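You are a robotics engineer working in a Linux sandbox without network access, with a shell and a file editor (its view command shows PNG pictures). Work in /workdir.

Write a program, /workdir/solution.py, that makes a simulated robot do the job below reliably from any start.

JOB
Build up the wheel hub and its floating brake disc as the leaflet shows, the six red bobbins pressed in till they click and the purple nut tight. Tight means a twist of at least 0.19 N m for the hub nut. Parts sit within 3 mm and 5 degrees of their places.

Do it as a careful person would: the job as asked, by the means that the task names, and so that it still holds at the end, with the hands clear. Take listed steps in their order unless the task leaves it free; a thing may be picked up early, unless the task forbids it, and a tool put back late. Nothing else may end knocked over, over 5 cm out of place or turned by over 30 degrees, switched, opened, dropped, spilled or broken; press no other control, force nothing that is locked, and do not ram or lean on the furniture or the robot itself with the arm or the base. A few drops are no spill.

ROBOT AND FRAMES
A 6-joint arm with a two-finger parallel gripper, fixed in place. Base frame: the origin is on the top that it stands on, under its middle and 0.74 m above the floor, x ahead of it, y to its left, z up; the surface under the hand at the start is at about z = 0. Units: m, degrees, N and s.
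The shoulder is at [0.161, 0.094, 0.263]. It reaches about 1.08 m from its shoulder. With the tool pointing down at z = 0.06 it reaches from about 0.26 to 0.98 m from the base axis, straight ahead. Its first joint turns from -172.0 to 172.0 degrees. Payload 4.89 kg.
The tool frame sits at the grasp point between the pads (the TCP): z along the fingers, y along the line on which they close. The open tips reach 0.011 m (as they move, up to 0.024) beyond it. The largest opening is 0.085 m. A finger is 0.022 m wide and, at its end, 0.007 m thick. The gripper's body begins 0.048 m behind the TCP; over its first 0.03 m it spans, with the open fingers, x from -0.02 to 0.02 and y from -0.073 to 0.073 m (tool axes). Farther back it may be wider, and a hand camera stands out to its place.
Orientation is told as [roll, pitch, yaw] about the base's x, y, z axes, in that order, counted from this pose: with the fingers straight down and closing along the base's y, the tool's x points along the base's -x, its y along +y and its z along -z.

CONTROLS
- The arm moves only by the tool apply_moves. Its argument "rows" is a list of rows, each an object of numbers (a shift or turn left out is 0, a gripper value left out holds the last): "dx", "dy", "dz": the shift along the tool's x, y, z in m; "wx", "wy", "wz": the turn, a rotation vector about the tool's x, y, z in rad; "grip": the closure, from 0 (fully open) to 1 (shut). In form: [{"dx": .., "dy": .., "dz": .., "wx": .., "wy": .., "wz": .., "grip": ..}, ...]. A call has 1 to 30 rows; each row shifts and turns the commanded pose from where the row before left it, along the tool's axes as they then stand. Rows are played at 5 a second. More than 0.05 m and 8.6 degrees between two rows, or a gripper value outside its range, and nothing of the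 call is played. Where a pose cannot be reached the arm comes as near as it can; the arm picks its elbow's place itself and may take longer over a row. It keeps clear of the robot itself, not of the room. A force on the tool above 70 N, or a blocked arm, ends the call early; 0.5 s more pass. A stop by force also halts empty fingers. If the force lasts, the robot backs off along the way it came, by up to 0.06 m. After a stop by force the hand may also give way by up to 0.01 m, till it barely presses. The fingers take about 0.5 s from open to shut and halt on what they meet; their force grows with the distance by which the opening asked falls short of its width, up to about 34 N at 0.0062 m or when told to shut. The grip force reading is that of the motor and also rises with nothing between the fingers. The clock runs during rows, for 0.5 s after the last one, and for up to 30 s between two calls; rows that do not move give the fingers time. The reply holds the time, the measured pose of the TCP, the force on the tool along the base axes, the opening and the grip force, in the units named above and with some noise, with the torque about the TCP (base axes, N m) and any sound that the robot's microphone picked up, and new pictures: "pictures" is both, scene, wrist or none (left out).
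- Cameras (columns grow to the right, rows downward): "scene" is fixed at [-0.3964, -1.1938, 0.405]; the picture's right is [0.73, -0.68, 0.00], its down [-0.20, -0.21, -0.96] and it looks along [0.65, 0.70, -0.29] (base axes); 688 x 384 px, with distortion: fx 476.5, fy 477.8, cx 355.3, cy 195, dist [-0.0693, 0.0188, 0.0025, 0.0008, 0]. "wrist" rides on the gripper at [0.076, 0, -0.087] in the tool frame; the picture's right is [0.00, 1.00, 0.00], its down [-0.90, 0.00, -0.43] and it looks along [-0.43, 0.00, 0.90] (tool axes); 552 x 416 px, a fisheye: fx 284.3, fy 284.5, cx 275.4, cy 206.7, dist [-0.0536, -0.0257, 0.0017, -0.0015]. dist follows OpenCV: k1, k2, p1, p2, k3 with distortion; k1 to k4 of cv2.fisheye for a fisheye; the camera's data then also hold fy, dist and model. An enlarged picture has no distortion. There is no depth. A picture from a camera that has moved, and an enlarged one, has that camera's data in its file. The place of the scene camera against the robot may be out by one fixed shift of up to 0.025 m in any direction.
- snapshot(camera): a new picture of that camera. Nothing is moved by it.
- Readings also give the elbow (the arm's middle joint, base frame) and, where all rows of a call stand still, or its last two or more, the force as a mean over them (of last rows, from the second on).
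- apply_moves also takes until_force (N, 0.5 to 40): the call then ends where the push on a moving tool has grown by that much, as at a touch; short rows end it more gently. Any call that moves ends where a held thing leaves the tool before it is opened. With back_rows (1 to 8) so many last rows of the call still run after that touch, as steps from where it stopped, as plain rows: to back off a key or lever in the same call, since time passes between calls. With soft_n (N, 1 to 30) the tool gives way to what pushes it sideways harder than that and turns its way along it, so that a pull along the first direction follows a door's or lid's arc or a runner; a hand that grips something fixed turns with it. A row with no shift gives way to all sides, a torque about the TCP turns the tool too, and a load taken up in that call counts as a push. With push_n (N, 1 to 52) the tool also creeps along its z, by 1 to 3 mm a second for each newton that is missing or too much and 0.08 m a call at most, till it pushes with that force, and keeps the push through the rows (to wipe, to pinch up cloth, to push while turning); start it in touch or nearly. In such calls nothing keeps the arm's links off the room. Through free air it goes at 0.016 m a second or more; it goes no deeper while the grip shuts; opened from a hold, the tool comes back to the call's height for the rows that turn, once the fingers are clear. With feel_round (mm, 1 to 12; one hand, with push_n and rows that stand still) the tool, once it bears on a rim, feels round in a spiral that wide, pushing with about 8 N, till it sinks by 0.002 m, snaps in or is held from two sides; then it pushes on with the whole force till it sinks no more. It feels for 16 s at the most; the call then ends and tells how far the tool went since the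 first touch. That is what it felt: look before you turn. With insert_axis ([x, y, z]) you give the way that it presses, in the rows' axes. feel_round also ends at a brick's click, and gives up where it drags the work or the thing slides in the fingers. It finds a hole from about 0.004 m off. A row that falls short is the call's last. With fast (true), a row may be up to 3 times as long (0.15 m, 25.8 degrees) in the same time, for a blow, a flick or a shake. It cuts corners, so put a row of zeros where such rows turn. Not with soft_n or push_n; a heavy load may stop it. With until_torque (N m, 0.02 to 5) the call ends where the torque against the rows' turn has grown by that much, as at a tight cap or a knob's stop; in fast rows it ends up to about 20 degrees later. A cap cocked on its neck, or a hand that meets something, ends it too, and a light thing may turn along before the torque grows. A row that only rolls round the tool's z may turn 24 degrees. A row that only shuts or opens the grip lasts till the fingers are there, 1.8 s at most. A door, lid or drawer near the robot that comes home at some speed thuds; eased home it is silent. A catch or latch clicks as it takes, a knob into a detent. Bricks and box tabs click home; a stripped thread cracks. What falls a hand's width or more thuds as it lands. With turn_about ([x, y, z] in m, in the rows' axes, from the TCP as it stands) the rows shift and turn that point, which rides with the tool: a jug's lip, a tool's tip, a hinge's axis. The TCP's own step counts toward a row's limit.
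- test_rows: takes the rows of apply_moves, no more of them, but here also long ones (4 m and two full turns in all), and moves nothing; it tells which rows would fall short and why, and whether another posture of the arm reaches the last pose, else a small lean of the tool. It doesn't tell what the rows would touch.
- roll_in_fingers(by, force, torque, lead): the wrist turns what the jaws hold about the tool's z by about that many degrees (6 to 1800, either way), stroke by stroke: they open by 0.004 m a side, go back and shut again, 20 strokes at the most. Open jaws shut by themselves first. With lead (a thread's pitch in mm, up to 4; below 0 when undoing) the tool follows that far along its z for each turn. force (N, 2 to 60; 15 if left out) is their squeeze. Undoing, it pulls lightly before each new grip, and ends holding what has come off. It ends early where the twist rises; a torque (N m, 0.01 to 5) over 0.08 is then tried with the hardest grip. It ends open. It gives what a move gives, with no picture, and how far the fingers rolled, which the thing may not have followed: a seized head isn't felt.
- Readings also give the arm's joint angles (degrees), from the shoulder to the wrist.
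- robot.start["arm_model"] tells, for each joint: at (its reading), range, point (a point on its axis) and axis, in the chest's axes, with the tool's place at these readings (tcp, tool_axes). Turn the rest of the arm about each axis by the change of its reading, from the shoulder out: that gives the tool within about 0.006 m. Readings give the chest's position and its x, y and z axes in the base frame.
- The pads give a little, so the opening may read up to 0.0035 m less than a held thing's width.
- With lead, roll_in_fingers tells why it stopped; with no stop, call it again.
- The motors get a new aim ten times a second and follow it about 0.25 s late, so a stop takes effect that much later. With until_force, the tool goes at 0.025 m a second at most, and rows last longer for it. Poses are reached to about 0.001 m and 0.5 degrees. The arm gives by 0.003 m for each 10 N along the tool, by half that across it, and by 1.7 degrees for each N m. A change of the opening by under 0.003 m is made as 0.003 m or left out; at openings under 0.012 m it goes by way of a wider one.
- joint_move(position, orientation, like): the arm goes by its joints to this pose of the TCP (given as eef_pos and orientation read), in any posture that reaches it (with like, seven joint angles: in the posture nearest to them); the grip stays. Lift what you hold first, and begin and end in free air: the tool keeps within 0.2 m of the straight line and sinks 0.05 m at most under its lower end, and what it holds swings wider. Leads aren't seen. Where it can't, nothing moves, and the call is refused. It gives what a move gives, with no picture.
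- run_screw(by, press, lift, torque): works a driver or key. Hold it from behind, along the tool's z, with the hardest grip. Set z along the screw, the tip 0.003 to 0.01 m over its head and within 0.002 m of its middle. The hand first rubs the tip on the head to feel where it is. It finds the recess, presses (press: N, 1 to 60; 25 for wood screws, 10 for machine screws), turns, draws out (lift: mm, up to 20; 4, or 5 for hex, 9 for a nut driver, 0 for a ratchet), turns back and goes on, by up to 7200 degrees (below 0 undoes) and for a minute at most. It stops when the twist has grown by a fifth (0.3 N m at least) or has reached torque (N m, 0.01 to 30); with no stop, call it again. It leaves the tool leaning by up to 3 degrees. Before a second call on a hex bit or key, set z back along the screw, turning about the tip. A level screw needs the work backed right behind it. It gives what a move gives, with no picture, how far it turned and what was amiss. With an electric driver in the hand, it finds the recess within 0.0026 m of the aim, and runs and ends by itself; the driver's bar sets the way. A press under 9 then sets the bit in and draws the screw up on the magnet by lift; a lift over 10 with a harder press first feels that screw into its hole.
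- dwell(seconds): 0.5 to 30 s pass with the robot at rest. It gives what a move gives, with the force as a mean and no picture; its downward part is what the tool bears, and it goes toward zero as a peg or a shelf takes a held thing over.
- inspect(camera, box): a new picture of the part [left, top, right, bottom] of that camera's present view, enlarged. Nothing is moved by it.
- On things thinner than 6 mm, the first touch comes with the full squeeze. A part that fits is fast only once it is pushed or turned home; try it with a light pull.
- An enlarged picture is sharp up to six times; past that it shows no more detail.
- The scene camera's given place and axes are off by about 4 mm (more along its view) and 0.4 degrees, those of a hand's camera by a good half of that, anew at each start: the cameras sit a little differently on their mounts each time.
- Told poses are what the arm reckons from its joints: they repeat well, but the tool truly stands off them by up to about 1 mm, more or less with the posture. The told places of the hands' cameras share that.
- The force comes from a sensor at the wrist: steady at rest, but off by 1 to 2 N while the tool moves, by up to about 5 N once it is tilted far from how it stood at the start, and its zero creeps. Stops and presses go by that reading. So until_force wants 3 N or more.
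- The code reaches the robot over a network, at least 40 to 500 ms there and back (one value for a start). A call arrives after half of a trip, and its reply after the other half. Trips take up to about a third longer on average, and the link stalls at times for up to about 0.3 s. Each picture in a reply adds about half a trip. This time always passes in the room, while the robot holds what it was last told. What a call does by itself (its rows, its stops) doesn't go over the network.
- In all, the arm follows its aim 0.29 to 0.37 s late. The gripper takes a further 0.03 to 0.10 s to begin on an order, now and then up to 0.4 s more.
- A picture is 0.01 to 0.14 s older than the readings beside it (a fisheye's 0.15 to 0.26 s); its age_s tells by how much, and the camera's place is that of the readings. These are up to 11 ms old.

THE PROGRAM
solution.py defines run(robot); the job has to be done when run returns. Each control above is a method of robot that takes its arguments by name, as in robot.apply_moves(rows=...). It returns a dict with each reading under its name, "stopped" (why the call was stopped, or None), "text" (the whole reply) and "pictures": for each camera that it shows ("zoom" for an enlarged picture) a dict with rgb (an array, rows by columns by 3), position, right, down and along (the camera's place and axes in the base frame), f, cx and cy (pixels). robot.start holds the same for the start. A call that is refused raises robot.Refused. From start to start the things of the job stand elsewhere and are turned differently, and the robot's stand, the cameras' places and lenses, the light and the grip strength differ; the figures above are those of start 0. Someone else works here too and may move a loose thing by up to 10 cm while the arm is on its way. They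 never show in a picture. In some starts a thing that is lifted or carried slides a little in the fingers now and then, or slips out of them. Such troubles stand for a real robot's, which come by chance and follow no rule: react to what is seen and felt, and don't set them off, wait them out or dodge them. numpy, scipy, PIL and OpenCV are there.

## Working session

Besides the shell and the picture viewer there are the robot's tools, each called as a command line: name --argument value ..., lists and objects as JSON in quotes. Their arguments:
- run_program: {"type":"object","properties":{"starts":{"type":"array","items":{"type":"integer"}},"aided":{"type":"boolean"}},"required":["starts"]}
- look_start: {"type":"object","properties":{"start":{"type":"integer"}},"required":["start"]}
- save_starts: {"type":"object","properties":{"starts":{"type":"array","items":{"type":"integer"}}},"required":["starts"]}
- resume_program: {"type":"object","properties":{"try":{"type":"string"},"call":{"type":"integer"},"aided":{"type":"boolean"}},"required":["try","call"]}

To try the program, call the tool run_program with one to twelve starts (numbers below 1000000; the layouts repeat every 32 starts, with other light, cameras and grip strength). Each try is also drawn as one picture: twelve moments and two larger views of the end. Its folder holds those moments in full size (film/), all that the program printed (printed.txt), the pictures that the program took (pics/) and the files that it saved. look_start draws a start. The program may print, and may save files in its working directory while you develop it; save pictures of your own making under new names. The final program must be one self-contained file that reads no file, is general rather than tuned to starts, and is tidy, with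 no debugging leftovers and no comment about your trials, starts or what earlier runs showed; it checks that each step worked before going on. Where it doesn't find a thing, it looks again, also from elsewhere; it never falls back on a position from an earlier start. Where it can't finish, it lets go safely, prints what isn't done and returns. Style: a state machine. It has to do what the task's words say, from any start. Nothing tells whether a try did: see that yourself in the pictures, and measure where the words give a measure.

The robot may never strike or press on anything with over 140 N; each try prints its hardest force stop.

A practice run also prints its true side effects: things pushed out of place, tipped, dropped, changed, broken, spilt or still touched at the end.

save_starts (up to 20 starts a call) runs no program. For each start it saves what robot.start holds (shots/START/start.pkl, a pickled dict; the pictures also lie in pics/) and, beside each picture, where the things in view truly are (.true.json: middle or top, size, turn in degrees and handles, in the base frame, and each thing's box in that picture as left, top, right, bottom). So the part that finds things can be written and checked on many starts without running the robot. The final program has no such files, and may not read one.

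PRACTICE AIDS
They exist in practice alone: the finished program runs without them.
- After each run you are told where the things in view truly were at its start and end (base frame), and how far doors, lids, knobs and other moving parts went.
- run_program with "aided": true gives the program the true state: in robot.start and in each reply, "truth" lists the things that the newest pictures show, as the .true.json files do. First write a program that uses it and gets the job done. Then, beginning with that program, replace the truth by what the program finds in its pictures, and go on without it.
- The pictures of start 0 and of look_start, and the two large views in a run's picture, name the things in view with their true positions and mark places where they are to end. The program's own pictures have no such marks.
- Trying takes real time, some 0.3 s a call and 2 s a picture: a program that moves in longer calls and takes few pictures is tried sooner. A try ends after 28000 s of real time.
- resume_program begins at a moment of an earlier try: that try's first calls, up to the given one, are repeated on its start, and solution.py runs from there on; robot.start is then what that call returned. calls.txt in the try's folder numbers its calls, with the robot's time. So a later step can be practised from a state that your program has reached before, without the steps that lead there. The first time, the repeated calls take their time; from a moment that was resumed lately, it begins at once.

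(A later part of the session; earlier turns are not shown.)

```bash
cd /workdir; cat my/src/a_geometry.py my/src/b_shapes.py
```

```text
"""Builds up a front wheel hub with a floating brake disc, in the order that its leaflet gives.

The program is a state machine (class Assembly). It rests on three layers: finding things in
pictures, planning round what has been found, and guarded motion. Units are m, N and degrees.
"""
import heapq
import itertools
import math
from collections import Counter
from dataclasses import dataclass, field
from functools import cached_property, lru_cache

import cv2
import numpy as np
from scipy.optimize import least_squares
from scipy.spatial.transform import Rotation

# ---------------------------------------------------------------------------------------------
# Poses
# ---------------------------------------------------------------------------------------------

MM = 0.001
X, Y, Z = np.eye(3)
FINGERS_DOWN = np.diag([-1.0, 1.0, -1.0])


def unit(v):
    return v / np.maximum(np.linalg.norm(v, axis=-1, keepdims=True), 1e-12)


def turn(axis, degrees):
    return cv2.Rodrigues(np.asarray(axis, float) * np.radians(degrees))[0]


def heading(v):
    return np.degrees(np.arctan2(v[1], v[0]))


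def bearing_to(degrees):
    """The level unit vector with this heading."""
    return np.array([np.cos(np.radians(degrees)), np.sin(np.radians(degrees)), 0.0])


def wrap(degrees, period=360.0):
    return (degrees + period / 2) % period - period / 2


def angle_between(a, b):
    return np.degrees(np.arccos(np.clip(unit(a) @ unit(b), -1, 1)))


def swing(a, b):
    """The shortest rotation that takes direction a to direction b."""
    axis = np.cross(a, b)
    return turn(unit(axis) if np.linalg.norm(axis) > 1e-9 else X, angle_between(a, b))


def level_distance(a, b):
    return float(np.hypot(a[0] - b[0], a[1] - b[1]))


def tool_axes(yaw, lean=0.0):
    """Fingers down, turned by yaw and leaning about their closing line (camera up if lean > 0)."""
    return turn(Z, yaw) @ turn(Y, lean) @ FINGERS_DOWN


class Pose:
    """A place p and axes R. a @ b chains two poses; pose(points) carries points out of the frame."""

    def __init__(self, p=(0, 0, 0), R=np.eye(3)):
        self.p, self.R = np.array(p, float), R

    def __matmul__(self, other):
        return Pose(self(other.p), self.R @ other.R)

    def __call__(self, points):
        return np.asarray(points) @ self.R.T + self.p

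    def inverse(self):
        return Pose(-self.p @ self.R, self.R.T)

    def shifted(self, step):
        return Pose(self.p + step, self.R)

    def spun(self, degrees):
        return Pose(self.p, self.R @ turn(Z, degrees))

    def rotation_to(self, other):
        return Rotation.from_matrix(self.R.T @ other.R).as_rotvec()

    def angle_to(self, other):
        return np.degrees(np.linalg.norm(self.rotation_to(other)))

    def distance_to(self, other):
        return float(np.linalg.norm(other.p - self.p))

    def toward(self, other, share):
        return Pose(self.p + share * (other.p - self.p), self.R @ cv2.Rodrigues(share * self.rotation_to(other))[0])

    @property
    def axis(self):
        return self.R[:, 2]

    @property
    def tilt(self):
        return angle_between(self.axis, Z)

    @property
    def yaw(self):
        return heading(self.R[:, 1]) - 90


def flat_pose(p, yaw=0.0):
    return Pose(p, turn(Z, yaw))


# ---------------------------------------------------------------------------------------------
# Shapes: solids to keep clear of, and outlines to fit to pictures (sizes given in mm)
# ---------------------------------------------------------------------------------------------


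class Solid:
    """A box, or a tube round the z axis, in the frame of its pose."""

    def __init__(self, low, high, bore=None, pose=Pose()):
        self.low, self.high, self.bore, self.pose = low, high, bore, pose
        self.middle, self.half = (low + high) / 2, (high - low) / 2
        self.centre = pose(self.middle)
        self.reach = np.linalg.norm(self.half if bore is None else self.half[1:])

    def at(self, pose):
        return Solid(self.low, self.high, self.bore, pose @ self.pose)

    def distance(self, points):
        """How far points lie outside of it; negative inside."""
        q = (points - self.centre) @ self.pose.R
        if self.bore is None:
            d = np.abs(q) - self.half
        else:
            r = np.hypot(q[..., 0], q[..., 1])
            radial = np.maximum(r - self.half[0], self.bore - r) if self.bore else r - self.half[0]
            d = np.stack([radial, np.abs(q[..., 2]) - self.half[2]], -1)
        return np.sqrt((np.maximum(d, 0) ** 2).sum(-1)) + np.minimum(d.max(-1), 0)

    def skin(self, step):
        """Points on its surface, about step apart."""
        def spread(a, b):
            return np.linspace(a, b, max(2, int(np.ceil((b - a) / step)) + 1))

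        if self.bore is None:
            grid = np.array(list(itertools.product(*map(spread, self.low, self.high))))
            return self.pose(grid[(np.isclose(grid, self.low) | np.isclose(grid, self.high)).any(1)])
        rings = []
        for r, z in itertools.product(spread(self.bore, self.half[0]), spread(self.low[2], self.high[2])):
            if r in (self.bore, self.half[0]) or z in (self.low[2], self.high[2]):
                a = spread(0, 2 * np.pi * r)[:-1] / max(r, 1e-9)
                rings.append(np.c_[r * np.cos(a), r * np.sin(a), 0 * a + z] + self.middle * [1, 1, 0])
        return self.pose(np.vstack(rings))


def box(x, y, z, pose=Pose()):
    low, high = np.array([x, y, z], float).T * MM
    return Solid(low, high, pose=pose)


def tube(bore, radius, z, centre=(0, 0)):
    x, y = centre[:2]
    return Solid(np.array([x - radius, y - radius, z[0]]) * MM, np.array([x + radius, y + radius, z[1]]) * MM, bore * MM)


def spokes(x, y, z):
    return [box(x, y, z, flat_pose(0 * Z, a)) for a in range(0, 360, 60)]


def placed(solids, pose):
    return [solid.at(pose) for solid in solids]


def distance_to_any(solids, points, enough=0.03):
    """How far each point lies from the nearest solid, up to a distance that is enough."""
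    low, high = points.reshape(-1, 3).min(0), points.reshape(-1, 3).max(0)
    middle, reach = (low + high) / 2, math.dist(low, high) / 2 + enough
    gaps = np.full(points.shape[:-1], enough)
    for solid in solids:
        if math.dist(solid.centre, middle) < solid.reach + reach and solid.distance(middle) < reach:
            gaps = np.minimum(gaps, solid.distance(points))
    return gaps


# An outline is an array with one row per edge point: its place, then the edge's direction there.

def circle(radius, z, centre=(0, 0), count=40, arc=(0, 360)):
    a = np.radians(np.linspace(*arc, count, endpoint=False))
    points = np.c_[centre[0] + radius * np.cos(a), centre[1] + radius * np.sin(a), 0 * a + z]
    return np.c_[points * MM, -np.sin(a), np.cos(a), 0 * a]


def polyline(corners, count):
    corners = np.array(corners, float) * MM
    share = (np.arange(count)[:, None] + 1) / (count + 1)
    return np.vstack([np.c_[a + share * (b - a), np.tile(unit(b - a), (count, 1))]
                      for a, b in zip(corners, corners[1:])])


def rectangle(x, y, z, count):
    return polyline([(x[i], y[j], z) for i, j in ((0, 0), (1, 0), (1, 1), (0, 1), (0, 0))], count)


def repeated(outline, times):
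    return np.vstack([moved_outline(outline, flat_pose(0 * Z, 360 * k / times)) for k in range(times)])


def moved_outline(outline, pose):
    return np.hstack([pose(outline[:, :3]), outline[:, 3:] @ pose.R.T])


def teeth(count, root, tip, z):
    corners = [(-0.14, tip), (0.14, tip), (0.36, root), (0.64, root), (0.86, tip)]
    return repeated(polyline([bearing_to(a * 360 / count) * r + Z * z for a, r in corners], 1), count)


@dataclass(eq=False)
class Shape:
    """A kind of thing, with its origin in the middle of its underside."""
    name: str
    solids: list
    round_edges: np.ndarray = None      # edges that look the same however the thing is turned
    other_edges: np.ndarray = None
    period: float = 0                   # the turn that takes it into itself; 0 if it is round
    width: float = 0                    # across the place where the fingers take it
    tip_level: float = 0                # how far down the fingertips go there
    travel: float = 0                   # how far it has to be driven on from where it comes to rest

    @cached_property
    def outline(self):
        return np.vstack([e for e in (self.round_edges, self.other_edges) if e is not None])

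    @cached_property
    def radius(self):
        return max(np.abs([*s.low[:2], *s.high[:2]]).max() for s in self.solids)

    @cached_property
    def height(self):
        return max(s.high[2] for s in self.solids)

    @cached_property
    def skin(self):
        return np.vstack([s.skin(min(self.radius / 3, 9 * MM)) for s in self.solids])


def ring_shape(name, bore, radius, height, rims, other_edges=None, period=0, travel=0):
    edges = np.vstack([circle(r, z) for r, z in rims])
    return Shape(name, [tube(bore, radius, (0, height))], edges, other_edges, period, 2 * radius * MM, height / 4 * MM, travel * MM)


HOLE_CIRCLE = 63 * MM
CARRIER = Shape(
    "carrier", [tube(17.8, 27, (0, 19)), tube(26, 51.5, (0, 9))] + spokes((50, 72.5), (-10.5, 10.5), (0, 5)),
    np.vstack([circle(26.2, 19), circle(18.5, 19), circle(51, 9, count=60)]),
    np.vstack([repeated(circle(5.2, 5, (63, 0), 14), 6), repeated(circle(4.5, 9, (0, 39), 20), 3)]),
    period=120, width=54 * MM, tip_level=11 * MM)
DISC = Shape(
    "brake disc", [tube(74, 100, (0, 4))] + spokes((52, 75), (-10, 10), (0, 4)),
    circle(100, 4, count=90),
    repeated(np.vstack([circle(5.15, 4, (63, 0), 12), circle(74, 4, count=6, arc=(15, 51)),
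                        polyline([(73, -12.3, 4), (52, -7, 4), (52, 7, 4), (73, 12.3, 4)], 3)]), 6),
    period=60, width=26 * MM, tip_level=-11.5 * MM)
BOBBIN_RIMS = [np.vstack([circle(r, z) for r, z in rims]) for rims in
               ([(8.5, 9.9), (8.5, 18.85), (7.55, 20)], [(4.8, 1.35), (3.6, 0), (4.8, 10)])]      # of its head and of its stem
BOBBIN = Shape("bobbin", [tube(0, 8.5, (10, 18.9)), tube(0, 7.5, (18, 20)), tube(0, 4.8, (1.3, 10)), tube(0, 3.6, (0, 2))],
               np.vstack([BOBBIN_RIMS[0], BOBBIN_RIMS[1][:40]]), width=17 * MM, tip_level=12.3 * MM, travel=1.4 * MM)
BOBBIN_HEAD = np.array([0, 0, 15 * MM])
TOOTHED_RING = ring_shape("toothed ring", 17.8, 29, 9, [(17.8, 9), (17.8, 0.3)], teeth(20, 26, 29, 9), period=18)
BEARING = ring_shape("bearing", 17.8, 27.5, 10, [(17.9, 8.8), (20.4, 9.1), (25.1, 8.9), (27.5, 9), (17.8, 0.6), (27.5, 0.5)])
SPACER = ring_shape("spacer", 17.8, 22, 15, [(17.8, 14.3), (22, 14.3), (17.8, 1), (22, 1)])
NUT = ring_shape("nut", 16.55, 25, 12, [(16.55, 12), (16.55, 0.3)], teeth(12, 23.5, 25, 12), period=30, travel=6.5)

HOLE = Shape("hole", [], circle(5.15, 0))

# The hub jig's x axis points away from its label, toward the leaflet.
SPINDLE_TOP = 110.5 * MM
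STUDS = Shape("studs", [tube(0, 4, (36, 48.5), 39 * bearing_to(a)) for a in (0, 120, 240)], None,
              repeated(circle(2.5, 48.5, (39, 0), 10), 3), period=120)
HUB = Shape(
    "hub jig",
    [tube(0, 17.5, (36, 110.5)), tube(0, 48, (0, 36)), tube(0, 53, (0, 16)), box((-75, 70), (-70, 70), (0, 8))]
    + [tube(0, 7, (8, 15), corner) for corner in itertools.product((-62, 58), (-58, 58))],
    np.vstack([circle(48, 36, count=70), circle(11, 110.5)]),
    np.vstack([rectangle((-75, 70), (-70, 70), 8, 20), rectangle((-72.5, -59.5), (-30, 30), 8.2, 8)]))
WALL = box((360, 500), (-1200, 1200), (0, 1500))
BOARD = Shape("bobbin board", [box((-20, 20), (-135, 135), (0, 18))], None, rectangle((-20, 20), (-135, 135), 18, 20))
DISC_REST = Shape("disc rest", [box((-53, -37), (-95, 95), (0, 22)), box((37, 53), (-95, 95), (0, 22)),
                                box((-37, 37), (-10, 10), (0, 14))], None,
                  repeated(rectangle((37, 53), (-95, 95), 22, 24), 2), period=180)
# The leaflet's origin is the middle of its lower edge.
LEAFLET = Shape("leaflet", [box((0, 45), (-210, 210), (0, 306), Pose(R=turn(Y, 30))), box((60, 195), (-210, 210), (0, 110)),
                            box((120, 170), (-210, 210), (0, 230))], None,
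                polyline([(153, -210, 265), (0, -210, 0), (0, 210, 0), (153, 210, 265), (153, -210, 265)], 30))
```

```bash
cd /workdir; cat my/src/d_vision.py my/src/e_find.py
```

```text
# ---------------------------------------------------------------------------------------------
# Pictures
# ---------------------------------------------------------------------------------------------


def sample(image, uv):
    """Interpolated values of an image at an array of pixel places."""
    flat = uv.reshape(-1, 2).astype(np.float32)
    grid = np.resize(flat, (-(-len(flat) // 1024), 1024, 2))
    values = cv2.remap(image, grid, None, cv2.INTER_LINEAR, borderMode=cv2.BORDER_REPLICATE)
    return values.reshape(-1, *image.shape[2:])[:len(flat)].reshape(uv.shape[:-1] + image.shape[2:])


def in_sight(eye, points, solids):
    steps = np.geomspace(1.2 * MM, 0.16, 26)[:, None, None]
    return distance_to_any(solids, points + steps * unit(eye - points), 1 * MM).min(0) > -0.25 * MM


class View:
    """A picture with its camera. mount, a shift and a turn in the tool's axes, corrects the hand's camera."""

    def __init__(self, picture, tool=None, opening=WIDE_OPEN, mount=None):
        self.rgb, self.mount, self.tool, self.opening = picture["rgb"], mount, tool, opening
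        self.told = Pose(picture["position"], np.array([picture["right"], picture["down"], picture["along"]]).T)
        self.focal = np.array([picture["f"], picture.get("fy", picture["f"])])
        self.centre = np.array([picture["cx"], picture["cy"]])
        self.model, self.dist = picture.get("model"), picture.get("dist")

    @property
    def camera(self):
        if self.tool is None:
            return self.told
        shift, spin = self.mount.reshape(2, 3) @ self.tool.R.T
        return Pose(self.told.p + shift, cv2.Rodrigues(spin)[0] @ self.told.R)

    def project(self, points):
        q = self.camera.inverse()(points)
        xy = q[..., :2] / np.maximum(q[..., 2:], 1e-3)
        r2 = (xy ** 2).sum(-1, keepdims=True)
        if self.model == "fisheye":
            r = np.sqrt(r2) + 1e-12
            a = np.arctan(r)
            xy = xy * a / r * np.polyval([*self.dist[::-1], 1], np.minimum(a, 1.2) ** 2)
        elif self.model:
            xy = xy * np.polyval([self.dist[1], self.dist[0], 1], np.minimum(r2, 1))
        return xy * self.focal + self.centre

    def rays(self, uv):
        xy = ((np.atleast_2d(uv) - self.centre) / self.focal)[None]
        if self.model:
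            undistort = cv2.fisheye.undistortPoints if self.model == "fisheye" else cv2.undistortPoints
            xy = undistort(xy, np.eye(3), np.array(self.dist, float)).reshape(1, -1, 2)
        return unit(np.c_[xy[0], np.ones(xy.shape[1])]) @ self.camera.R.T

    def on_level(self, uv, z):
        """Where the rays through these pixels meet the level z."""
        eye, rays = self.camera.p, self.rays(uv)
        return eye + rays * (z - eye[2]) / np.minimum(rays[:, 2:], -1e-3)

    def pixels_per_metre(self, point):
        return self.focal[0] / np.linalg.norm(point - self.camera.p)

    def cover(self, solids, grow=0):
        """The mask of the pixels that these solids take up."""
        mask = np.zeros(self.rgb.shape[:2], np.uint8)
        to_camera = self.camera.inverse()
        for solid in solids:
            points = solid.skin(max(solid.reach / 3, 3 * MM))
            points = points[unit(to_camera(points))[:, 2] > 0.3]
            if len(points) > 2:
                hull = cv2.convexHull(np.clip(self.project(points), -4000, 4000).round().astype(np.int32))
                cv2.fillConvexPoly(mask, hull, 1)
        return cv2.dilate(mask, np.ones((2 * grow + 1,) * 2, np.uint8)) > 0

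    @cached_property
    def usable(self):
        """1 where the picture shows the room; 0 at its rim, on the hand and in the shade of the pads."""
        mask = np.zeros(self.rgb.shape[:2], bool)
        mask[3:-3, 3:-3] = True
        if self.model == "fisheye":
            v, u = np.indices(mask.shape)
            mask &= np.hypot(u - self.centre[0], v - self.centre[1]) < 0.97 * self.centre[0]
        if self.tool is not None:
            tips, rest = hand_solids(round(self.opening / MM))
            shade = hand_solids(round(max(self.opening / MM - 5, 0)))[0]
            ahead = [solid for solid in tips + shade + rest if solid.low[0] < 0.02]
            mask &= ~self.cover(placed(ahead, self.tool), grow=3)
        return mask.astype(np.float32)

    @cached_property
    def tones(self):
        """The picture with its dark tones lifted, for finding edges."""
        return cv2.GaussianBlur(16 * np.sqrt(self.rgb.astype(np.float32) + 4), (0, 0), 0.9)

    @cached_property
    def colours(self):
        """Per pixel the logs of red / green, of blue / green and of the brightness."""
        log = np.log(cv2.GaussianBlur(self.rgb.astype(np.float32), (0, 0), 0.8) + 6)
        return np.dstack([log[..., 0] - log[..., 1], log[..., 2] - log[..., 1], log.mean(2)])

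    @cached_property
    def hues(self):
        """The colours against that of the table top, which takes out the light and the colour cast."""
        pixels = self.colours[::3, ::3].reshape(-1, 3)
        table = np.array([0.26, -0.33, 4.7])
        for width in (0.2, 0.1, 0.07):
            alike = (np.linalg.norm(pixels[:, :2] - table[:2], axis=1) < width) & (pixels[:, 2] > 3.6)
            if alike.mean() > 0.03:
                table = np.median(pixels[alike], axis=0)
        return (self.colours - table).astype(np.float32)

    def sees(self, points, solids=()):
        """Which points lie in the picture with nothing in front of them."""
        seen = sample(self.usable, self.project(points)) > 0.99
        return seen & in_sight(self.camera.p, points, solids) if solids else seen

    def normals(self, outline):
        """The pixel places of an outline, and the directions across it in the picture."""
        uv = self.project(outline[:, :3])
        along = unit(self.project(outline[:, :3] + 1e-4 * outline[:, 3:]) - uv)
        return uv, along[:, ::-1] * [1, -1]

    def edge_strength(self, uv, across, blur):
        """From 0 to 1, how clearly an edge runs through each place, square to the given direction."""
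        soft = cv2.GaussianBlur(self.tones, (0, 0), blur)
        gx, gy = (sample(cv2.Sobel(soft, -1, *order) * (blur + 1) / 8, uv) for order in ((1, 0), (0, 1)))
        nx, ny = across[..., :1], across[..., 1:]
        step = np.linalg.norm(gx * nx + gy * ny, axis=-1) - np.linalg.norm(gy * nx - gx * ny, axis=-1)
        return np.tanh(step / 16)

    def nearest_edges(self, uv, across, window):
        """The offsets, in pixels, to the best edge within a window, and whether there is one."""
        steps = np.arange(-window - 1, window + 1.25, 0.5)
        profile = sample(self.tones, uv[:, None] + steps[:, None] * across[:, None])
        slope, steps = np.linalg.norm(profile[:, 2:] - profile[:, :-2], axis=2), steps[1:-1]
        before, here, after = slope[:, :-2], slope[:, 1:-1], slope[:, 2:]
        merit = here * (here >= before) * (here >= after) * np.exp(-0.5 * (steps[1:-1] / window) ** 2)
        best = np.arange(len(uv)), merit.argmax(1)
        a, b, c = before[best], here[best], after[best]
        return steps[1:-1][best[1]] + 0.25 * (a - c) / np.minimum(a - 2 * b + c, -1e-6), merit[best] > 3.5


# ---------------------------------------------------------------------------------------------
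# Fitting shapes to pictures
# ---------------------------------------------------------------------------------------------

ON_A_LEVEL = np.array([50 * MM, 50 * MM, 0, 0, 0, 30])      # how far x, y, z and three turns may be off
ANY_WAY = np.array([50 * MM, 50 * MM, 20 * MM, 15, 15, 30])
GOOD_FIT, SURE_FIT = 0.5, 0.62                              # shares of an outline that lie on edges
MOUNT_PLAY = np.array([2 * MM] * 3 + [np.radians(0.04)] * 3)


def nudged(pose, change, axes):
    return Pose(pose.p + axes @ change[:3], cv2.Rodrigues(axes @ np.radians(change[3:]))[0] @ pose.R)


def outline_scores(views, outline, poses, blur, solids=()):
    """For each pose, how well the outline lies on edges."""
    total, count = np.zeros(len(poses)), np.zeros(len(poses))
    for view in views:
        edges = np.vstack([moved_outline(outline, pose) for pose in poses])
        uv, across = view.normals(edges)
        seen = view.sees(edges[:, :3], solids).reshape(len(poses), -1)
        strength = view.edge_strength(uv, across, max(0.6, blur * view.pixels_per_metre(poses[0].p)))
        total += (strength.reshape(seen.shape) * seen).sum(1)
        count += seen.sum(1)
    return total / np.maximum(count, 0.5 * count.max() + 1)


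def showing(views, outline, shape, pose, solids):
    """The part of a shape's outline that is not hidden in all views."""
    seen = np.any([view.sees(pose(outline[:, :3]), placed(shape.solids, pose) + list(solids)) for view in views], axis=0)
    return outline[seen] if seen.sum() > 8 else outline


def search_shape(views, shape, pose, span, solids=(), any_turn=True):
    """The pose within span of the given one, along its own plane, whose outline lies best on edges."""
    def best(outline, poses, blur):
        return poses[np.argmax(outline_scores(views, showing(views, outline, shape, pose, solids), poses, blur))]

    outline = shape.round_edges if any_turn and shape.round_edges is not None else shape.outline
    while span > 1.2 * MM:
        steps = np.linspace(-span, span, 17)
        pose = best(outline, [pose @ Pose((x, y, 0)) for x in steps for y in steps], span / 12)
        span /= 5
    if any_turn and shape.period:
        turns = np.arange(0, shape.period, np.degrees(0.8 * MM / shape.radius)) - shape.period / 2
        pose = best(shape.other_edges, [pose.spun(a) for a in turns], 0.6 * MM)
    return pose


def search_leaning(views, shape, near, heights, solids):
    """A few guesses at the pose of a part that may lean on something, bred from the best of many random ones."""
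    random, outline = np.random.default_rng(0), showing(views, shape.round_edges, shape, near, solids)[::2]
    span, blur = 12 * MM + shape.radius / 8, 0.8 * MM + shape.radius / 30
    spread = np.array([span, span, np.ptp(heights) / 2, 28, 28, 0])
    middle = Pose([*near.p[:2], np.mean(heights)])
    families = [[nudged(middle, change * spread, np.eye(3)) for change in random.uniform(-1, 1, (1500, 6))] for _ in range(4)]
    for shrink in (0.16, 0.12, 0.09, 0.06, 0.04, 0.025):
        for index, poses in enumerate(families):
            poses = [pose for pose in poses if pose.p[2] - shape.radius * np.hypot(*pose.axis[:2]) > heights[0] - 4 * MM] or poses
            scores = outline_scores(views, outline, poses, max(0.5 * MM, blur * shrink / 0.16))
            best = [poses[k] for k in np.argsort(-scores)[:20]]
            families[index] = best + [nudged(pose, change * spread, np.eye(3))
                                      for pose in best for change in random.normal(0, shrink, (20, 6))]
    return [poses[0] for poses in families]


def fit_shape(views, shape, pose, play, solids=(), windows=(2.5, 1.5, 0.9, 0.6), axes=np.eye(3), mount=None):
    """Draws an outline onto the edges in the views. Gives its pose and the share of it that is met.

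    play is told along the given axes. If the views' common mount is given, that is adjusted too.
    """
    spread = np.r_[play, MOUNT_PLAY * (mount is not None)]
    free, values, share = spread > 0, np.zeros(12), 0.0

    def apply(x):
        values[free] = x * spread[free]
        if mount is not None:
            mount[:] = values[6:]
        return nudged(pose, values[:6], axes)

    def misses(x):
        now = apply(x)
        gaps = [((view.project(now(points)) - target) * across).sum(1) / unit_px for view, points, target, across, unit_px in pairs]
        return np.concatenate(gaps)

    def costs(x):
        gaps = misses(x)
        return np.r_[np.sign(gaps) * np.sqrt(np.log1p(gaps ** 2)), 0.5 * x]

    x = np.r_[np.zeros(6), np.zeros(6) if mount is None else mount][free] / spread[free]
    for window in windows:
        now, pairs, seen_count = apply(x), [], 0
        edges = moved_outline(shape.outline, now)
        for view in views:
            scale = view.pixels_per_metre(now.p) * MM
            uv, across = view.normals(edges)
            offset, found = view.nearest_edges(uv, across, max(2.0, window * scale))
            seen = view.sees(edges[:, :3], placed(shape.solids, now) + list(solids))
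            seen_count += seen.sum()
            use = seen & found
            pairs.append((view, shape.outline[use, :3], (uv + offset[:, None] * across)[use], across[use],
                          max(0.6, window * scale / 3)))
        if sum(len(pair[1]) for pair in pairs) < 12:
            return pose, 0.0
        x = least_squares(costs, x, max_nfev=12, x_scale="jac").x
        share = (np.abs(misses(x)) < 1.5).sum() / max(seen_count, 0.3 * len(shape.outline))
    return apply(x), share


def refit(views, shape, pose, play, solids=(), axes=np.eye(3)):
    """Corrects a pose that is known to a few mm."""
    windows = np.geomspace(max(1.2, 45 * shape.radius), 0.5, 4)
    return fit_shape(views, shape, search_shape(views, shape, pose, 5 * MM, solids, any_turn=False), play, solids, windows, axes)


COMPASS = circle(1 / MM, 0, count=72)[:, :2]


def red_border(view, near):
    """The pixel places round the red patch that lies nearest to a point, or None."""
    red = (view.colours[..., 0] > 0.68) & (view.colours[..., 0] + 0.6 * view.colours[..., 1] > 0.6)
    red = cv2.morphologyEx(red.astype(np.uint8), cv2.MORPH_OPEN, np.ones((5, 5)))
    scale, centre = view.pixels_per_metre(near), view.project(near)
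    patches = [c for c in cv2.findContours(red, cv2.RETR_EXTERNAL, cv2.CHAIN_APPROX_NONE)[0]
               if cv2.contourArea(c) > (7 * MM * scale) ** 2]
    patch = max(patches, key=lambda c: cv2.pointPolygonTest(c, tuple(centre), True), default=None)
    if patch is None or cv2.pointPolygonTest(patch, tuple(centre), True) < -15 * MM * scale:
        return None
    return patch[::max(1, len(patch) // 90), 0].astype(float)


def fit_silhouette(views, borders, head):
    """Draws a bobbin's silhouette onto red borders, starting from a pose of its head."""
    def pose_at(x):
        return nudged(head, np.r_[x * [20 * MM, 20 * MM, 20 * MM, 30, 30], 0], head.R) @ Pose(-BOBBIN_HEAD)

    def misses(x):
        now, gaps = pose_at(x), []
        for view, border in zip(views, borders):
            extents = [(view.project(now(rims[:, :3])) @ COMPASS.T).max(0) for rims in BOBBIN_RIMS]
            outside = np.min([(border @ COMPASS.T - extent).max(1) for extent in extents], axis=0) + 0.5
            gaps.append(outside / view.pixels_per_metre(now.p) / (0.3 * MM))
        return np.concatenate(gaps + [x])

    x = np.zeros(5)
    for width in (6, 1):
        x = least_squares(misses, x, loss="cauchy", f_scale=width, max_nfev=25, x_scale="jac").x
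    return pose_at(x)


def triangulate(views, pixels):
    rays = [view.rays(uv)[0] for view, uv in zip(views, pixels)]
    across = [np.eye(3) - np.outer(ray, ray) for ray in rays]
    return np.linalg.solve(sum(across), sum(a @ view.camera.p for a, view in zip(across, views)))


def bobbin_guesses(views, near):
    """Poses, any way round, in which a bobbin would fill the red patch near a point."""
    borders = [red_border(view, near) for view in views]
    if any(border is None for border in borders):
        return []
    middle = triangulate(views, [border.mean(0) for border in borders])
    starts = [Pose(middle + 2 * MM * axis, swing(Z, axis)) for axis in [Z, -Z] + [bearing_to(a) for a in range(0, 360, 60)]]
    guesses = [fit_silhouette(views, borders, start) for start in starts]
    return guesses + [Pose(guess(BOBBIN_HEAD), start.R) @ Pose(-BOBBIN_HEAD) for guess, start in zip(guesses[:2], starts)]


def recognise(views, shape, near, heights, solids):
    """The pose of a part, between two heights, from close views of the place where it is thought to be, and how well it fits."""
    def best(guesses, windows):
        fits = [fit_shape(views, shape, guess, ANY_WAY * [1, 1, 1, 1, 1, shape.period > 0], solids, windows) for guess in guesses]
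        fits = [(pose, share) for pose, share in fits if pose(shape.skin)[:, 2].min() > heights[0] - 2.5 * MM]
        return max(fits, key=lambda fit: fit[1], default=(near, 0.0))

    if shape is BOBBIN:
        return best(bobbin_guesses(views, near(13 * MM * Z)), (1.2, 0.7, 0.5))
    level = search_shape(views, shape, near, 12 * MM, solids)
    pose, share = best([level], (2.5, 1.5, 0.9, 0.6))
    if share > SURE_FIT:
        return pose, share
    leaning = [search_shape(views, shape, guess, 3 * MM, solids) for guess in search_leaning(views, shape, near, heights, solids)]
    return best([level] + leaning, (2.5, 1.5, 0.9, 0.6))


# ---------------------------------------------------------------------------------------------
# Finding things on the table
# ---------------------------------------------------------------------------------------------


def ramp(value, start, end):
    return np.clip((value - start) / (end - start), 0, 1)


# By kind: how well hues (red, blue, brightness) match it, the radii in mm between which it shows
# that colour, and the least score that counts as a find.
LOOKS = {
    HUB: (lambda r, b, v: ramp(r, -0.08, -0.18) * ramp(b, 0.1, 0.22), 0, 68, 0.45),
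    DISC: (lambda r, b, v: ramp(r, -0.05, -0.14) * ramp(b, 0.08, 0.18) * ramp(v, -0.9, -0.6), 76, 98, 0.4),
    CARRIER: (lambda r, b, v: ramp(b, -0.2, -0.45) * ramp(r, 0.4, 0.25), 22, 50, 0.45),
    TOOTHED_RING: (lambda r, b, v: ramp(v, -0.3, -0.7) * ramp(r, 0.3, 0.15) * ramp(b, 0.45, 0.3), 18, 28, 0.45),
    BEARING: (lambda r, b, v: ramp(r + b, 0.08, 0.25) * ramp(b, 0.45, 0.3) * ramp(r, 0.65, 0.5), 19, 26, 0.25),
    SPACER: (lambda r, b, v: ramp(b + 0.6 * r, 0.15, 0.35) * ramp(r, 0.02, -0.08), 16, 23, 0.2),
    NUT: (lambda r, b, v: ramp(b, 0.25, 0.5) * ramp(r, -0.04, 0.05), 16, 25, 0.3),
    BOBBIN: (lambda r, b, v: ramp(r, 0.3, 0.6), 0, 7, 0.3),
}


class TableMap:
    """Views put together as seen from straight above, on a level a little over the table top."""
    STEP = 2 * MM

    def __init__(self, views, centre, z, hidden_by=(), half=0.76):
        steps = np.arange(-half, half, self.STEP)
        self.points = np.dstack([*np.meshgrid(centre[0] + steps, centre[1] + steps), np.full((len(steps),) * 2, z)])
        total, weights = 0, 1e-12
        for view in views:
            uv, to_eye = view.project(self.points), view.camera.p - self.points
            free = sample(view.usable * ~view.cover(hidden_by, grow=1), uv) > 0.99
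            weight = free * (to_eye[..., 2] / np.linalg.norm(to_eye, axis=2) ** 3) ** 3
            total, weights = total + sample(view.hues, uv) * weight[..., None], weights + weight
        self.hues, self.seen = (total / weights[..., None]).astype(np.float32), weights > 0.05

    def table_edge(self):
        """The corners of the table top, as far as it shows."""
        bare = self.seen & (np.abs(self.hues) < [0.1, 0.1, 0.8]).all(2)
        _, labels, stats, _ = cv2.connectedComponentsWithStats(
            cv2.morphologyEx(bare.astype(np.uint8), cv2.MORPH_OPEN, np.ones((13, 13))))
        return cv2.convexHull(self.points[labels == 1 + np.argmax(stats[1:, cv2.CC_STAT_AREA])][:, :2].astype(np.float32))

    def ring_mean(self, values, inner, outer):
        """The mean over a ring round each place, and the share of that ring that was seen."""
        n = int(outer * MM / self.STEP) + 1
        r = np.hypot(*np.mgrid[-n:n + 1, -n:n + 1]) * self.STEP / MM
        ring = ((r >= inner) & (r <= outer)).astype(np.float32)
        seen = self.seen.astype(np.float32)
        share = cv2.filter2D(seen, -1, ring / ring.sum())
        return cv2.filter2D(values * seen, -1, ring / ring.sum()) / np.maximum(share, 0.3), share

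    def find(self, shape, most, allowed=lambda place: True):
        """The places, best first, where something has the colour and size of this kind."""
        colour, inner, outer, least = LOOKS[shape]
        match = colour(*self.hues.transpose(2, 0, 1)).astype(np.float32)
        score, share = self.ring_mean(match, inner, outer)
        edge = shape.radius / MM * (1.4 if shape is HUB else 1) + 6
        score -= self.ring_mean(match, edge, edge + 8)[0]
        if inner:
            score -= 0.7 * self.ring_mean(match, 0, 0.6 * inner)[0]
        score[share < 0.3] = 0
        finds = []
        while len(finds) < most and score.max() > least:
            row, column = np.unravel_index(score.argmax(), score.shape)
            place = self.points[row, column] * [1, 1, 0]
            if allowed(place):
                finds.append(place)
            cv2.circle(score, (int(column), int(row)), int(1.8 * shape.radius / self.STEP), 0, -1)
        return finds


def best_turn(views, shape, pose, turns, solids=(), blur=2 * MM):
    poses = [pose.spun(a) for a in turns]
    return poses[np.argmax(outline_scores(views, shape.other_edges, poses, blur, solids))]


def spot_carrier(view):
    """Roughly where the gold carrier lies, as the fixed camera shows it, or None."""
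    gold = (view.hues[..., 1] < -0.4) & (np.abs(view.hues[..., 0]) < 0.25)
    count, _, stats, middles = cv2.connectedComponentsWithStats(gold.astype(np.uint8))
    return view.on_level(middles[1 + np.argmax(stats[1:, cv2.CC_STAT_AREA])], 0)[0] if count > 1 else None


def find_hub(views, near):
    """The rough pose of the hub jig, or None."""
    offsets = sorted(itertools.product((0, -18 * MM, 18 * MM), repeat=2), key=np.linalg.norm)
    for place, (x, y) in itertools.product(TableMap(views, near, 15 * MM, STAND, half=0.45).find(HUB, 3), offsets):
        pose = search_shape(views, HUB, flat_pose(place + [x, y, 0]), 12 * MM)
        pose = best_turn(views, HUB, pose, np.arange(0, 360, 1.5), placed(HUB.solids[:2], pose), blur=1.2 * MM)
        pose, share = fit_shape(views, HUB, pose, ON_A_LEVEL, windows=(5, 3, 2))
        if share > 0.57:
            return pose
    return None


def gauge_hub(views, hub, mount):
    """The hub jig's exact pose from close views, and how well it fits. Adjusts the views' common mount as well."""
    fits = []
    for shift in [(0, 0, 0), *itertools.product((-3.5 * MM, 3.5 * MM), repeat=3)]:
        mount[:] = *shift, 0, 0, 0
        pose, share = fit_shape(views, HUB, hub, ANY_WAY * [1, 1, 1, 0, 0, 1], STAND, (5, 3, 1.5, 0.9, 0.6, 0.6), mount=mount)
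        fits.append((pose, share, mount.copy()))
    pose, share, mount[:] = max(fits, key=lambda fit: fit[1])
    return pose, share


def find_furniture(views, shape, near, solids=()):
    """The pose of a large, straight-edged thing that stands near a place, and how well it fits."""
    tries = [search_shape(views, shape, near.spun(a), span, solids, any_turn=False) for a in (-6, 0, 6) for span in (0.05, 0.13)]
    return max((fit_shape(views, shape, pose, ON_A_LEVEL, solids, windows=(9, 5, 3)) for pose in tries), key=lambda fit: fit[1])


def find_disc_rest(views, disc):
    on_table = flat_pose(disc.p - 22 * MM * Z)
    pose = best_turn(views, DISC_REST, on_table, np.arange(0, 180, 2), placed(DISC.solids, disc))
    return fit_shape(views, DISC_REST, pose, ON_A_LEVEL, placed(DISC.solids, disc), windows=(6, 4, 2))


def find_loose_parts(views, bench, wanted):
    """Loose parts on the table or on the hub, and others that show the right colour but no clear outline.

    wanted tells how many of each kind to look for.
    """
    screens = STAND + placed(LEAFLET.solids, bench.furniture[LEAFLET]) + placed(HUB.solids[:1], bench.hub)
    low, middle, high = (TableMap(views, bench.hub.p, bench.level + z * MM, screens) for z in (10, 26, 52))
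    if bench.edge is None:
        bench.edge = low.table_edge()
    covered = max([HUB.solids[1].half[0]] + [part.shape.radius for part in bench.fitted()])
    solids, clear, doubtful = bench.solids(), [], []
    for shape, count in wanted.items():
        def on_table(place):
            return bench.from_edge(place) > 0 and bench.from_hub(place) > (covered if shape is BOBBIN else 0.05)

        def on_hub(place):
            return bench.from_hub(place) < covered and all(level_distance(place, b.pose.p) > 0.012 for b in bench.fitted(shape))

        places = [(place, 22 * MM if shape is DISC else 0) for place in (middle if shape is DISC else low).find(shape, count + 2, on_table)]
        places += [(place, 41 * MM) for place in high.find(shape, count, on_hub)]
        found = []
        for place, z in places:
            rough = flat_pose(place + (bench.level + z) * Z)
            pose, share = rough, 1
            if shape is not BOBBIN:
                pose, share = fit_shape(views, shape, search_shape(views, shape, rough, 8 * MM, solids), ON_A_LEVEL, solids, windows=(3, 2))
            if len(found) < count and all(level_distance(pose.p, other.pose.p) > 1.7 * shape.radius for other in found) and share > 0.4:
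                found.append(Part(shape, pose))
            else:
                doubtful.append(Part(shape, rough))
        clear += found
    return clear, doubtful
```

```bash
cd /workdir; cat my/rec.py my/ed.py my/replay.py my/tp.py my/health.py; cat runs/031_start12/printed.txt | tail -30; cat my/t_tow.py
```

```text
# ======================= development only =======================
import pickle as _pk, time as _tm
_RESUME = None
_TRUTH = []
def _ps(p): return f"({p.p[0]*1000:.1f},{p.p[1]*1000:.1f},{p.p[2]*1000:.1f})y{p.yaw:.1f}t{p.tilt:.1f}"
class _Rec:
    def __init__(s, robot):
        s.r, s.start, s.Refused, s.log, s.n, s.t = robot, robot.start, robot.Refused, [], 0, 0
        s.keep('start', {}, robot.start)
    def keep(s, name, kw, r):
        q = dict(r); q['pictures'] = {c: {k: v for k, v in p.items() if k != 'rgb'} for c, p in (r.get('pictures') or {}).items()}
        s.log.append((name, kw, q))
    def __getattr__(s, name):
        def call(**kw):
            r = getattr(s.r, name)(**kw); s.keep(name, kw, r); s.n += 1; s.t = r.get('time', s.t)
            if r.get('truth') and r.get('pictures'): _TRUTH[:] = r['truth']
            heard = [l for l in r['text'].splitlines() if l.startswith('heard')]
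            if name == 'test_rows':
                pass
            elif r.get('stopped') or heard or name == 'roll_in_fingers':
                print(f"      #{s.n} p={r['eef_pos']} F={r['contact_force']} M={r['moment']}", (r['stopped'] or '')[:70], *heard)
            return r
        return call
def _wrap():
    g = globals()
    def state(name):
        f = getattr(Assembly, name)
        def w(self):
            t = _tm.process_time(); n = self.robot.n
            if name not in ('choose', 'accept', 'pick', 'report'): print(f"#{n} {self.robot.t:.0f}s {name} {self.part.shape.name if self.part else ''}")
            r = f(self)
            if name == 'calibrate': print('   hub', _ps(self.bench.hub), 'mount', (self.arm.mount[:3]*1000).round(1), np.degrees(self.arm.mount[3:]).round(2))
            if name == 'take_stock':
                inv = self.bench.hub.inverse()
                print('  ', ' '.join(f"{p.shape.name[:4]}{(p.pose.p*1000).round().astype(int).tolist()}".replace(', ', ',') for p in self.bench.loose()))
                print('  ', *[f"{k.name} {_ps(inv @ v)}" for k, v in self.bench.furniture.items()])
            if name == 'approach' and r == self.pick: print(f"   {'tow' if isinstance(self.errand, Towing) else 'fit' if self.errand.spots is None else 'park'} lean {lean_of(self.berth.tool):.0f} yaw {self.berth.tool.yaw:.0f} open {self.berth.opening*1000:.0f} cost {self.berth.cost:.0f}")
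            if name in ('lower', 'park'): print('   left at', _ps(self.part.pose), 'goal', _ps(self.goal))
            if _tm.process_time() - t > 12: print(f'   cpu {_tm.process_time() - t:.0f}s')
            return r
        w.__name__ = name; setattr(Assembly, name, w)
    for name in 'seek_hub survey calibrate take_stock search choose examine approach pick prop carry lower park press tighten accept recover withdraw report'.split(): state(name)
    def fit(name):
        f = g[name]
        def w(views, shape, pose, *a, **k):
            r = f(views, shape, pose, *a, **k)
            d = (r[0].p - pose.p) * 1000
            e = ''
            mid = r[0](Z * shape.height / 2)
            T = [t for t in _TRUTH if shape.name.split()[-1] in t['name'] and ('spacer' in t['name']) == (shape is SPACER) and math.dist(t['centre'], mid) < 0.03]
            if T:
                t = min(T, key=lambda t: math.dist(t['centre'], mid)); e = f" err={((mid - t['centre']) * 1000).round(1).tolist()}".replace(', ', ',')
            print(f"   {name[:3]} {shape.name[:4]} {_ps(r[0])} d={d.round(1).tolist()} a={angle_between(r[0].axis, pose.axis):.1f} s={r[1]:.2f}".replace(', ', ',') + e)
            if _HOOK: _HOOK(name, views, shape, pose, r, a, k)
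            return r
        g[name] = w
    fit('recognise'); fit('refit')
    f = Assembly.sight
    def sight(self, goal):
        r = f(self, goal); print('   sight', ((r.p - goal.p) * 1000).round(2)); return r
    Assembly.sight = sight
_HOOK = None
_wrap()
def _pack(b):
    P = lambda p: (p.p.tolist(), p.R.tolist())
    return (P(b.hub), {k.name: P(v) for k, v in b.furniture.items()}, [(p.shape.name, P(p.pose), p.examined, p.fitted) for p in b.parts], b.edge.tolist())
def _unpack(s):
    S = {v.name: v for v in globals().values() if isinstance(v, Shape)}; P = lambda p: Pose(p[0], np.array(p[1]))
    return Bench(P(s[0]), {S[k]: P(v) for k, v in s[1].items()}, [Part(S[n], P(p), e, f) for n, p, e, f in s[2]], np.array(s[3], np.float32))
def _begin(r):
    A = Assembly(r)
    if _RESUME:
        A.bench, A.calibrated = _unpack(_RESUME['bench']), True
        A.arm.mount[:] = _RESUME['mount']
        A.seek_hub = getattr(A, _RESUME['state'])
        if _RESUME.get('stop'):
            acc = A.accept
            def accept():
                n = acc(); return A.report if len(A.bench.fitted()) >= _RESUME['stop'] else n
            A.accept = accept
    return A
def run(robot):
    import sys, io
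    if _RESUME:
        s = dict(robot.dwell(seconds=0.5)); s['pictures'] = robot.snapshot(camera='wrist')['pictures']; robot.start = s
    r = _Rec(robot)
    out, sys.stdout = sys.stdout, io.StringIO()
    try: _begin(r).run()
    finally:
        t, sys.stdout = sys.stdout.getvalue(), out
        open('dev.txt', 'w').write(t)
        print(' | '.join(l[9:70] if l[0] == 'H' else l[:60] for l in t.splitlines() if l[:1] in 'HNT' and l)[-500:])
        _pk.dump(r.log, open('log.pkl', 'wb'))
def sub(f,a,b):
    p='/workdir/my/src/'+f if not f.startswith('my/') else '/workdir/'+f
    s=open(p).read(); assert s.count(a)==1,(f,s.count(a),a); open(p,'w').write(s.replace(a,b))
def between(f,a,b,new):
    """replace from the start of a up to (not including) b"""
    p='/workdir/my/src/'+f if not f.startswith('my/') else '/workdir/'+f
    s=open(p).read(); assert s.count(a)==1,(f,s.count(a),a); i=s.index(a); j=s.index(b,i+1) if b else len(s); open(p,'w').write(s[:i]+new+s[j:])
"""replay.py RUN [src]: feeds a try's replies to its own solution.py (or to the present source); keeps every fit in FITS."""
from dev import *
import io,contextlib,os
class End(Exception): pass
def load_log(run):
    log=pickle.load(open(f'/workdir/runs/{run}/log.pkl','rb'))
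    files=sorted(glob.glob(f'/workdir/runs/{run}/pics/*.png'),key=lambda f:(int(os.path.basename(f).split('_')[0]),f))
    it=iter(files)
    for n,(name,kw,r) in enumerate(log):
        for c in sorted(r['pictures']):
            f=next(it); assert f.endswith(c+'.png'),(f,c,n); r['pictures'][c]['file']=f
    return log
def with_rgb(r):
    for p in r['pictures'].values():
        if 'rgb' not in p: p['rgb']=cv2.imread(p['file'])[...,::-1].copy()
    return r
class Replay:
    class Refused(Exception): pass
    def __init__(s,log,upto): s.log,s.n,s.upto=log,0,upto; s.start=with_rgb(log[0][2])
    def __getattr__(s,name):
        def call(**kw):
            s.n+=1
            if s.n>=len(s.log) or s.n>s.upto: raise End('end')
            if s.log[s.n][0]!=name: raise End(f'out of step at {s.n}: {name} vs {s.log[s.n][0]}')
            return with_rgb(s.log[s.n][2])
        return call
def replay(run,upto=10**6,present=False,quiet=True):
    src=''.join(open(f).read() for f in sorted(glob.glob('/workdir/my/src/*.py')))+open('/workdir/my/rec.py').read() if present else open(f'/workdir/runs/{run}/solution.py').read()
    m=types.ModuleType('rp'); sys.modules['rp']=m; exec(compile(src,'rp.py','exec'),m.__dict__)
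    m.FITS=[]; rec=m._Rec(Replay(load_log(run),upto)); m._HOOK=lambda *a:m.FITS.append((rec.n,)+a)
    m.A=m._begin(rec) if hasattr(m,"_begin") else m.Assembly(rec)
    with contextlib.redirect_stdout(io.StringIO() if quiet else sys.stdout):
        try: m.A.run()
        except Exception as e: print(repr(e),file=sys.stderr)
    return m
def views_at(run,ns,mount=None):
    """the pictures of these calls as views of the present source"""
    log=load_log(run); out=[]
    if mount is None:
        t=re.search(r'mount \[(.*?)\] \[(.*?)\]',open(glob.glob(f'/workdir/runs/{run}/[dp][er][vi]*.txt')[0]).read()); mount=np.r_[np.array(t[1].split(),float)/1000,np.radians(np.array(t[2].split(),float))]
    for n in ns:
        r=[x[2] for x in log[:n+1] if 'eef_pos' in x[2] and x[0]=='apply_moves' or x[0] in('start','roll_in_fingers')][-1]
        out.append(View(list(with_rgb(log[n][2])['pictures'].values())[-1],tool_of(r),r['opening'],mount))
    return out
def pics(run): return [(n,os.path.basename(p['file'])) for n,(a,k,r) in enumerate(load_log(run)) for p in r['pictures'].values()]
def calls(run,a,b):
    for n,(name,kw,r) in enumerate(load_log(run)):
        if a<=n<=b:
            if name=='apply_moves':
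                rows=kw['rows']; s=sum(np.array([x.get(k,0) for k in('dx','dy','dz')]) for x in rows)*1000
                print(n,len(rows),s.round(1),rows[0].get('grip',''),kw.get('until_force',''),r['eef_pos'],r['orientation'],r['contact_force'],r['opening'],r['grasp_force'],(r['stopped'] or '')[:40])
            else: print(n,name)
def overlay(m,fits,out='my/a.png',cols=4,size=400):
    ims=[]
    for n,name,views,shape,pose,r,a,k in fits:
        sh=getattr(sol,[x for x in dir(sol) if isinstance(getattr(sol,x),Shape) and getattr(sol,x).name==shape.name][0])
        for v in views:
            im=draw(v,[(sh,r[0])]); cv2.putText(im,f'#{n} {name} {r[1]:.2f}',(6,22),0,.7,(255,255,255),2); ims.append(im)
    mont(ims,out,cols,size)
from dev import *
import time
def bench_of(i):
    T=truth_of(i)
    bs=[flat_pose([*x['centre'][:2],0],x['yaw']+90) for x in T if x['name']=='bobbin board']
    if not bs: return None
    hub=bs[0]@Pose((.15,0,0))
    lt=[flat_pose([*x['centre'][:2],0],x['yaw']+90)@Pose((-.0965,0,0)) for x in T if x['name']=='leaflet'] or [hub@Pose((.162,0,0))]
    B=Bench(hub,{BOARD:bs[0],LEAFLET:lt[0]})
    for x in T:
        if x['name']=='disc rest': B.furniture[DISC_REST]=flat_pose([*x['centre'][:2],0],x['yaw'])
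        if x['name'] in NAMES:
            sh=NAMES[x['name']]; c=np.array(x['centre'])
            if x['tilt']>20:
                R=turn(Z,x['yaw'])@turn(Y,x['tilt']); p=Pose(c,R)@Pose((0,0,-.01)); p=p.shifted(-Z*p(sh.skin)[:,2].min())
            else: p=flat_pose([*c[:2],max(0,x['foot_top_z'][0])],x['yaw'])
            B.parts.append(Part(sh,p,True))
    B.edge=hub(np.array([[-.44,-.6,0],[.35,-.6,0],[.35,.5,0],[-.44,.5,0]]))[:,None,:2].astype(np.float32)
    return B
def do(B,e,here,log):
    room=Room(B,e.part); t=time.time()
    g=next(e.grasps(room,here),None)
    if not g: log.append(f"[no {'park' if e.spots else 'fit'} {e.part.shape.name} {time.time()-t:.0f}s]"); return None
    load=e.load(g.tool); out=e.way_out(room,load)
    v=[]
    for k in range(2): v.append(next(room.viewpoints(here,e.part.middle,e.part.shape.radius,.18,(40,50,28),v)))
    r1=next(Room(B).routes(v[1],g.hover,g.opening),None)
    goal,b=next(e.placings(room,load,out[-1]))
    r2=next(room.routes(out[-1],b.hover,e.part.shape.width,load),None)
    s=f"{'P:' if e.spots else ''}{e.part.shape.name[:4]}"
    if lean_of(g.tool)>1 or lean_of(b.tool)>5: s+=f" l{lean_of(g.tool):.0f}>{lean_of(b.tool):.0f}"
    if g.cost>8 or b.cost>8: s+=f" c{g.cost:.0f}>{b.cost:.0f}"
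    if len(out)>2: s+=f" slide{level_distance(out[0].p,out[-1].p)*1000:.0f}"
    if abs(wrap(v[0].yaw-v[1].yaw))<55: s+=f" v{abs(wrap(v[0].yaw-v[1].yaw)):.0f}"
    if not r1: s+=' NOROUTE1'
    if not r2: s+=' NOROUTE2'
    if time.time()-t>4: s+=f" {time.time()-t:.0f}s"
    log.append(s)
    e.part.pose=goal; e.part.fitted=e.spots is None
    if 100<goal.tilt<140: e.part.pose=Pose([*goal.p[:2],.0085],turn(Z,heading(goal.axis))@turn(Y,90))
    return b.hover
if __name__=='__main__':
  for i in map(int,sys.argv[1:]):
    B=bench_of(i)
    if not B: continue
    here=Pose([.5,0,.35],FINGERS_DOWN); log=[]; t0=time.time()
    for p in sorted(B.loose(),key=lambda p:-p.pose.p[2]):
        if p.shape not in(DISC,CARRIER) and B.crowds_hub(p): here=do(B,Errand(p,B.free_spots(p)),here,log) or do(B,Errand(p,B.free_spots(p),False),here,log) or here
    for sh in [CARRIER,DISC]+[BOBBIN]*6+[TOOTHED_RING,BEARING,SPACER,BEARING,NUT]:
        p=B.loose(sh)[0]
        for k in range(4):
            h=(p.pose.tilt<40 and do(B,Errand(p),here,log)) or do(B,Errand(p,B.free_spots(p)),here,log) or (p.pose.tilt>40 and do(B,Errand(p,B.free_spots(p),False),here,log))
            if not h: log.append('STUCK '+ps(B.hub.inverse()@p.pose)); p.pose=B.seats(sh)[0]; p.fitted=True; break
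            here=h
            if p.fitted: break
    print(i,' | '.join(log),f'{time.time()-t0:.0f}s',flush=True)
"""health.py GLOB: near-misses in tries with the recorder."""
import sys,glob,re,pickle,numpy as np
for d in sorted(sum((glob.glob('/workdir/runs/'+g) for g in sys.argv[1:]),[])):
    t=open(d+'/dev.txt').read().splitlines(); L=pickle.load(open(d+'/log.pkl','rb'))
    st=[(int(l.split()[0][1:]),l.split()[2],' '.join(l.split()[3:])[:4]) for l in t if l[:1]=='#']
    def at(n): return ([s for s in st if s[0]<n] or [(0,'','')])[-1]
    big=[f"#{n}{at(n)[1][:4]}.{at(n)[2]}{np.linalg.norm(r['contact_force']):.0f}" for n,(a,k,r) in enumerate(L) if a=='apply_moves' and np.linalg.norm(r['contact_force'])>12 and at(n)[1]!='press']
    low=[l.split()[0]+'.'+l.split()[1]+l.split('s=')[1][1:4] for l in t if ' s=' in l and float(l.split('s=')[1][:4])<0.56]
    c=lambda s:sum(x[1]==s for x in st)
    snaps=sum('snap' in l for l in t)
    press=max([r['contact_force'][2] for n,(a,k,r) in enumerate(L) if a=='apply_moves' and at(n)[1]=='press'] or [0])
    rolls=[(r['stopped'] or '-')[:0]+('T' if 'torque' in (r['stopped'] or '') else '-') for a,k,r in L if a=='roll_in_fingers']
    print(d.split('/')[-1],f"low{c('lower')} park{c('park')} press{c('press')}/{snaps}@{press:.0f} roll{''.join(rolls)} surv{c('survey')} srch{c('search')}",'F:',*big,'fit:',*low)
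pick: the brake disc slipped out of the fingers | pick: the brake disc slipped out of the fingers | pick: the brake disc slipped out of the fingers | prop: the brake disc slipped out of the fingers | carry: the brake disc slipped out of the fingers | Not finished: the brake disc slipped out of the fingers. Not

def run(robot):
    s = dict(robot.dwell(seconds=0.5)); s['pictures'] = robot.snapshot(camera='wrist')['pictures']; robot.start = s
    arm = Arm(robot); out = []
    def truth():
        t = [x for x in robot.snapshot(camera='scene')['truth'] + robot.snapshot(camera='wrist')['truth'] if 'floating' in x['name']][0]
        return np.array(t['centre']), t['yaw'], t['tilt']
    def rep(tag):
        c, y, t = truth(); out.append(f"{tag}: o={arm.opening*1000:.0f} {(c*1000).round().astype(int).tolist()} y{y:.0f} t{t:.0f}")
    def trial(tag, tilt, off, far, flat=0, level=0.5, side=220):
        c, y, t = truth()
        arm.travel([arm.aim.shifted(0.05 * Z)]); arm.set_opening(0.04)
        disc = flat_pose([*c[:2], 0], y)
        tools = [grasp_tool(f, 0, DISC.width) for f in rim_frames(disc, level * MM)]
        tool = min(tools, key=lambda q: abs(wrap(heading(q.p - disc.p) - side)) + 0.05 * abs(posture(q).yaw - posture(arm.aim).yaw))
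        tip = tip_reach(DISC.width) * Z
        arm.travel([tool.shifted(0.04 * Z)]); arm.align(tool.shifted(.02 * Z), tip, 1 * MM); arm.feel_to(tool, tip, 5); arm.align(tool, tip, .5 * MM); arm.set_opening(0)
        load = Load(Part(DISC, disc), arm.tool.inverse() @ disc, DISC.width); o = unit((tool.p - disc.p) * [1, 1, 0])
        def go(p):
            for q in np.array_split(np.array(traced([arm.aim, p], 4 * MM, 1.5)[1:], object), 1):
                return arm.play(list(q), until_force=11)
        rep(tag + f' side{heading(o):.0f}')
        if flat: go(arm.aim.shifted(flat * turn(Z, off) @ o)); rep('flat'); go(arm.aim.shifted(-flat * turn(Z, off) @ o)); rep('back')
        a = arm.aim; st = go(load.tipped(a, tilt)); arm.note(robot.dwell(seconds=4)); rep('up')
        if not st: st = go(arm.aim.shifted(far * turn(Z, off) @ o)); rep('drawn')
        if not st: st = go(arm.aim.shifted(-far * turn(Z, off) @ o)); rep('back')
        if not st: go(a)
        arm.set_opening(0.04)
    try:
        trial('A', 14, 0, 0.06)
        trial('B', 10, 0, 0.05, side=280)
        trial('C', 10, 60, 0.03, flat=0.05, side=220)
        trial('D', 10, 0, 0.05, level=1.5, side=220)
    except Exception as e: out.append(repr(e))
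    print(' | '.join(out)); open('o.txt', 'w').write('\n'.join(out))
```

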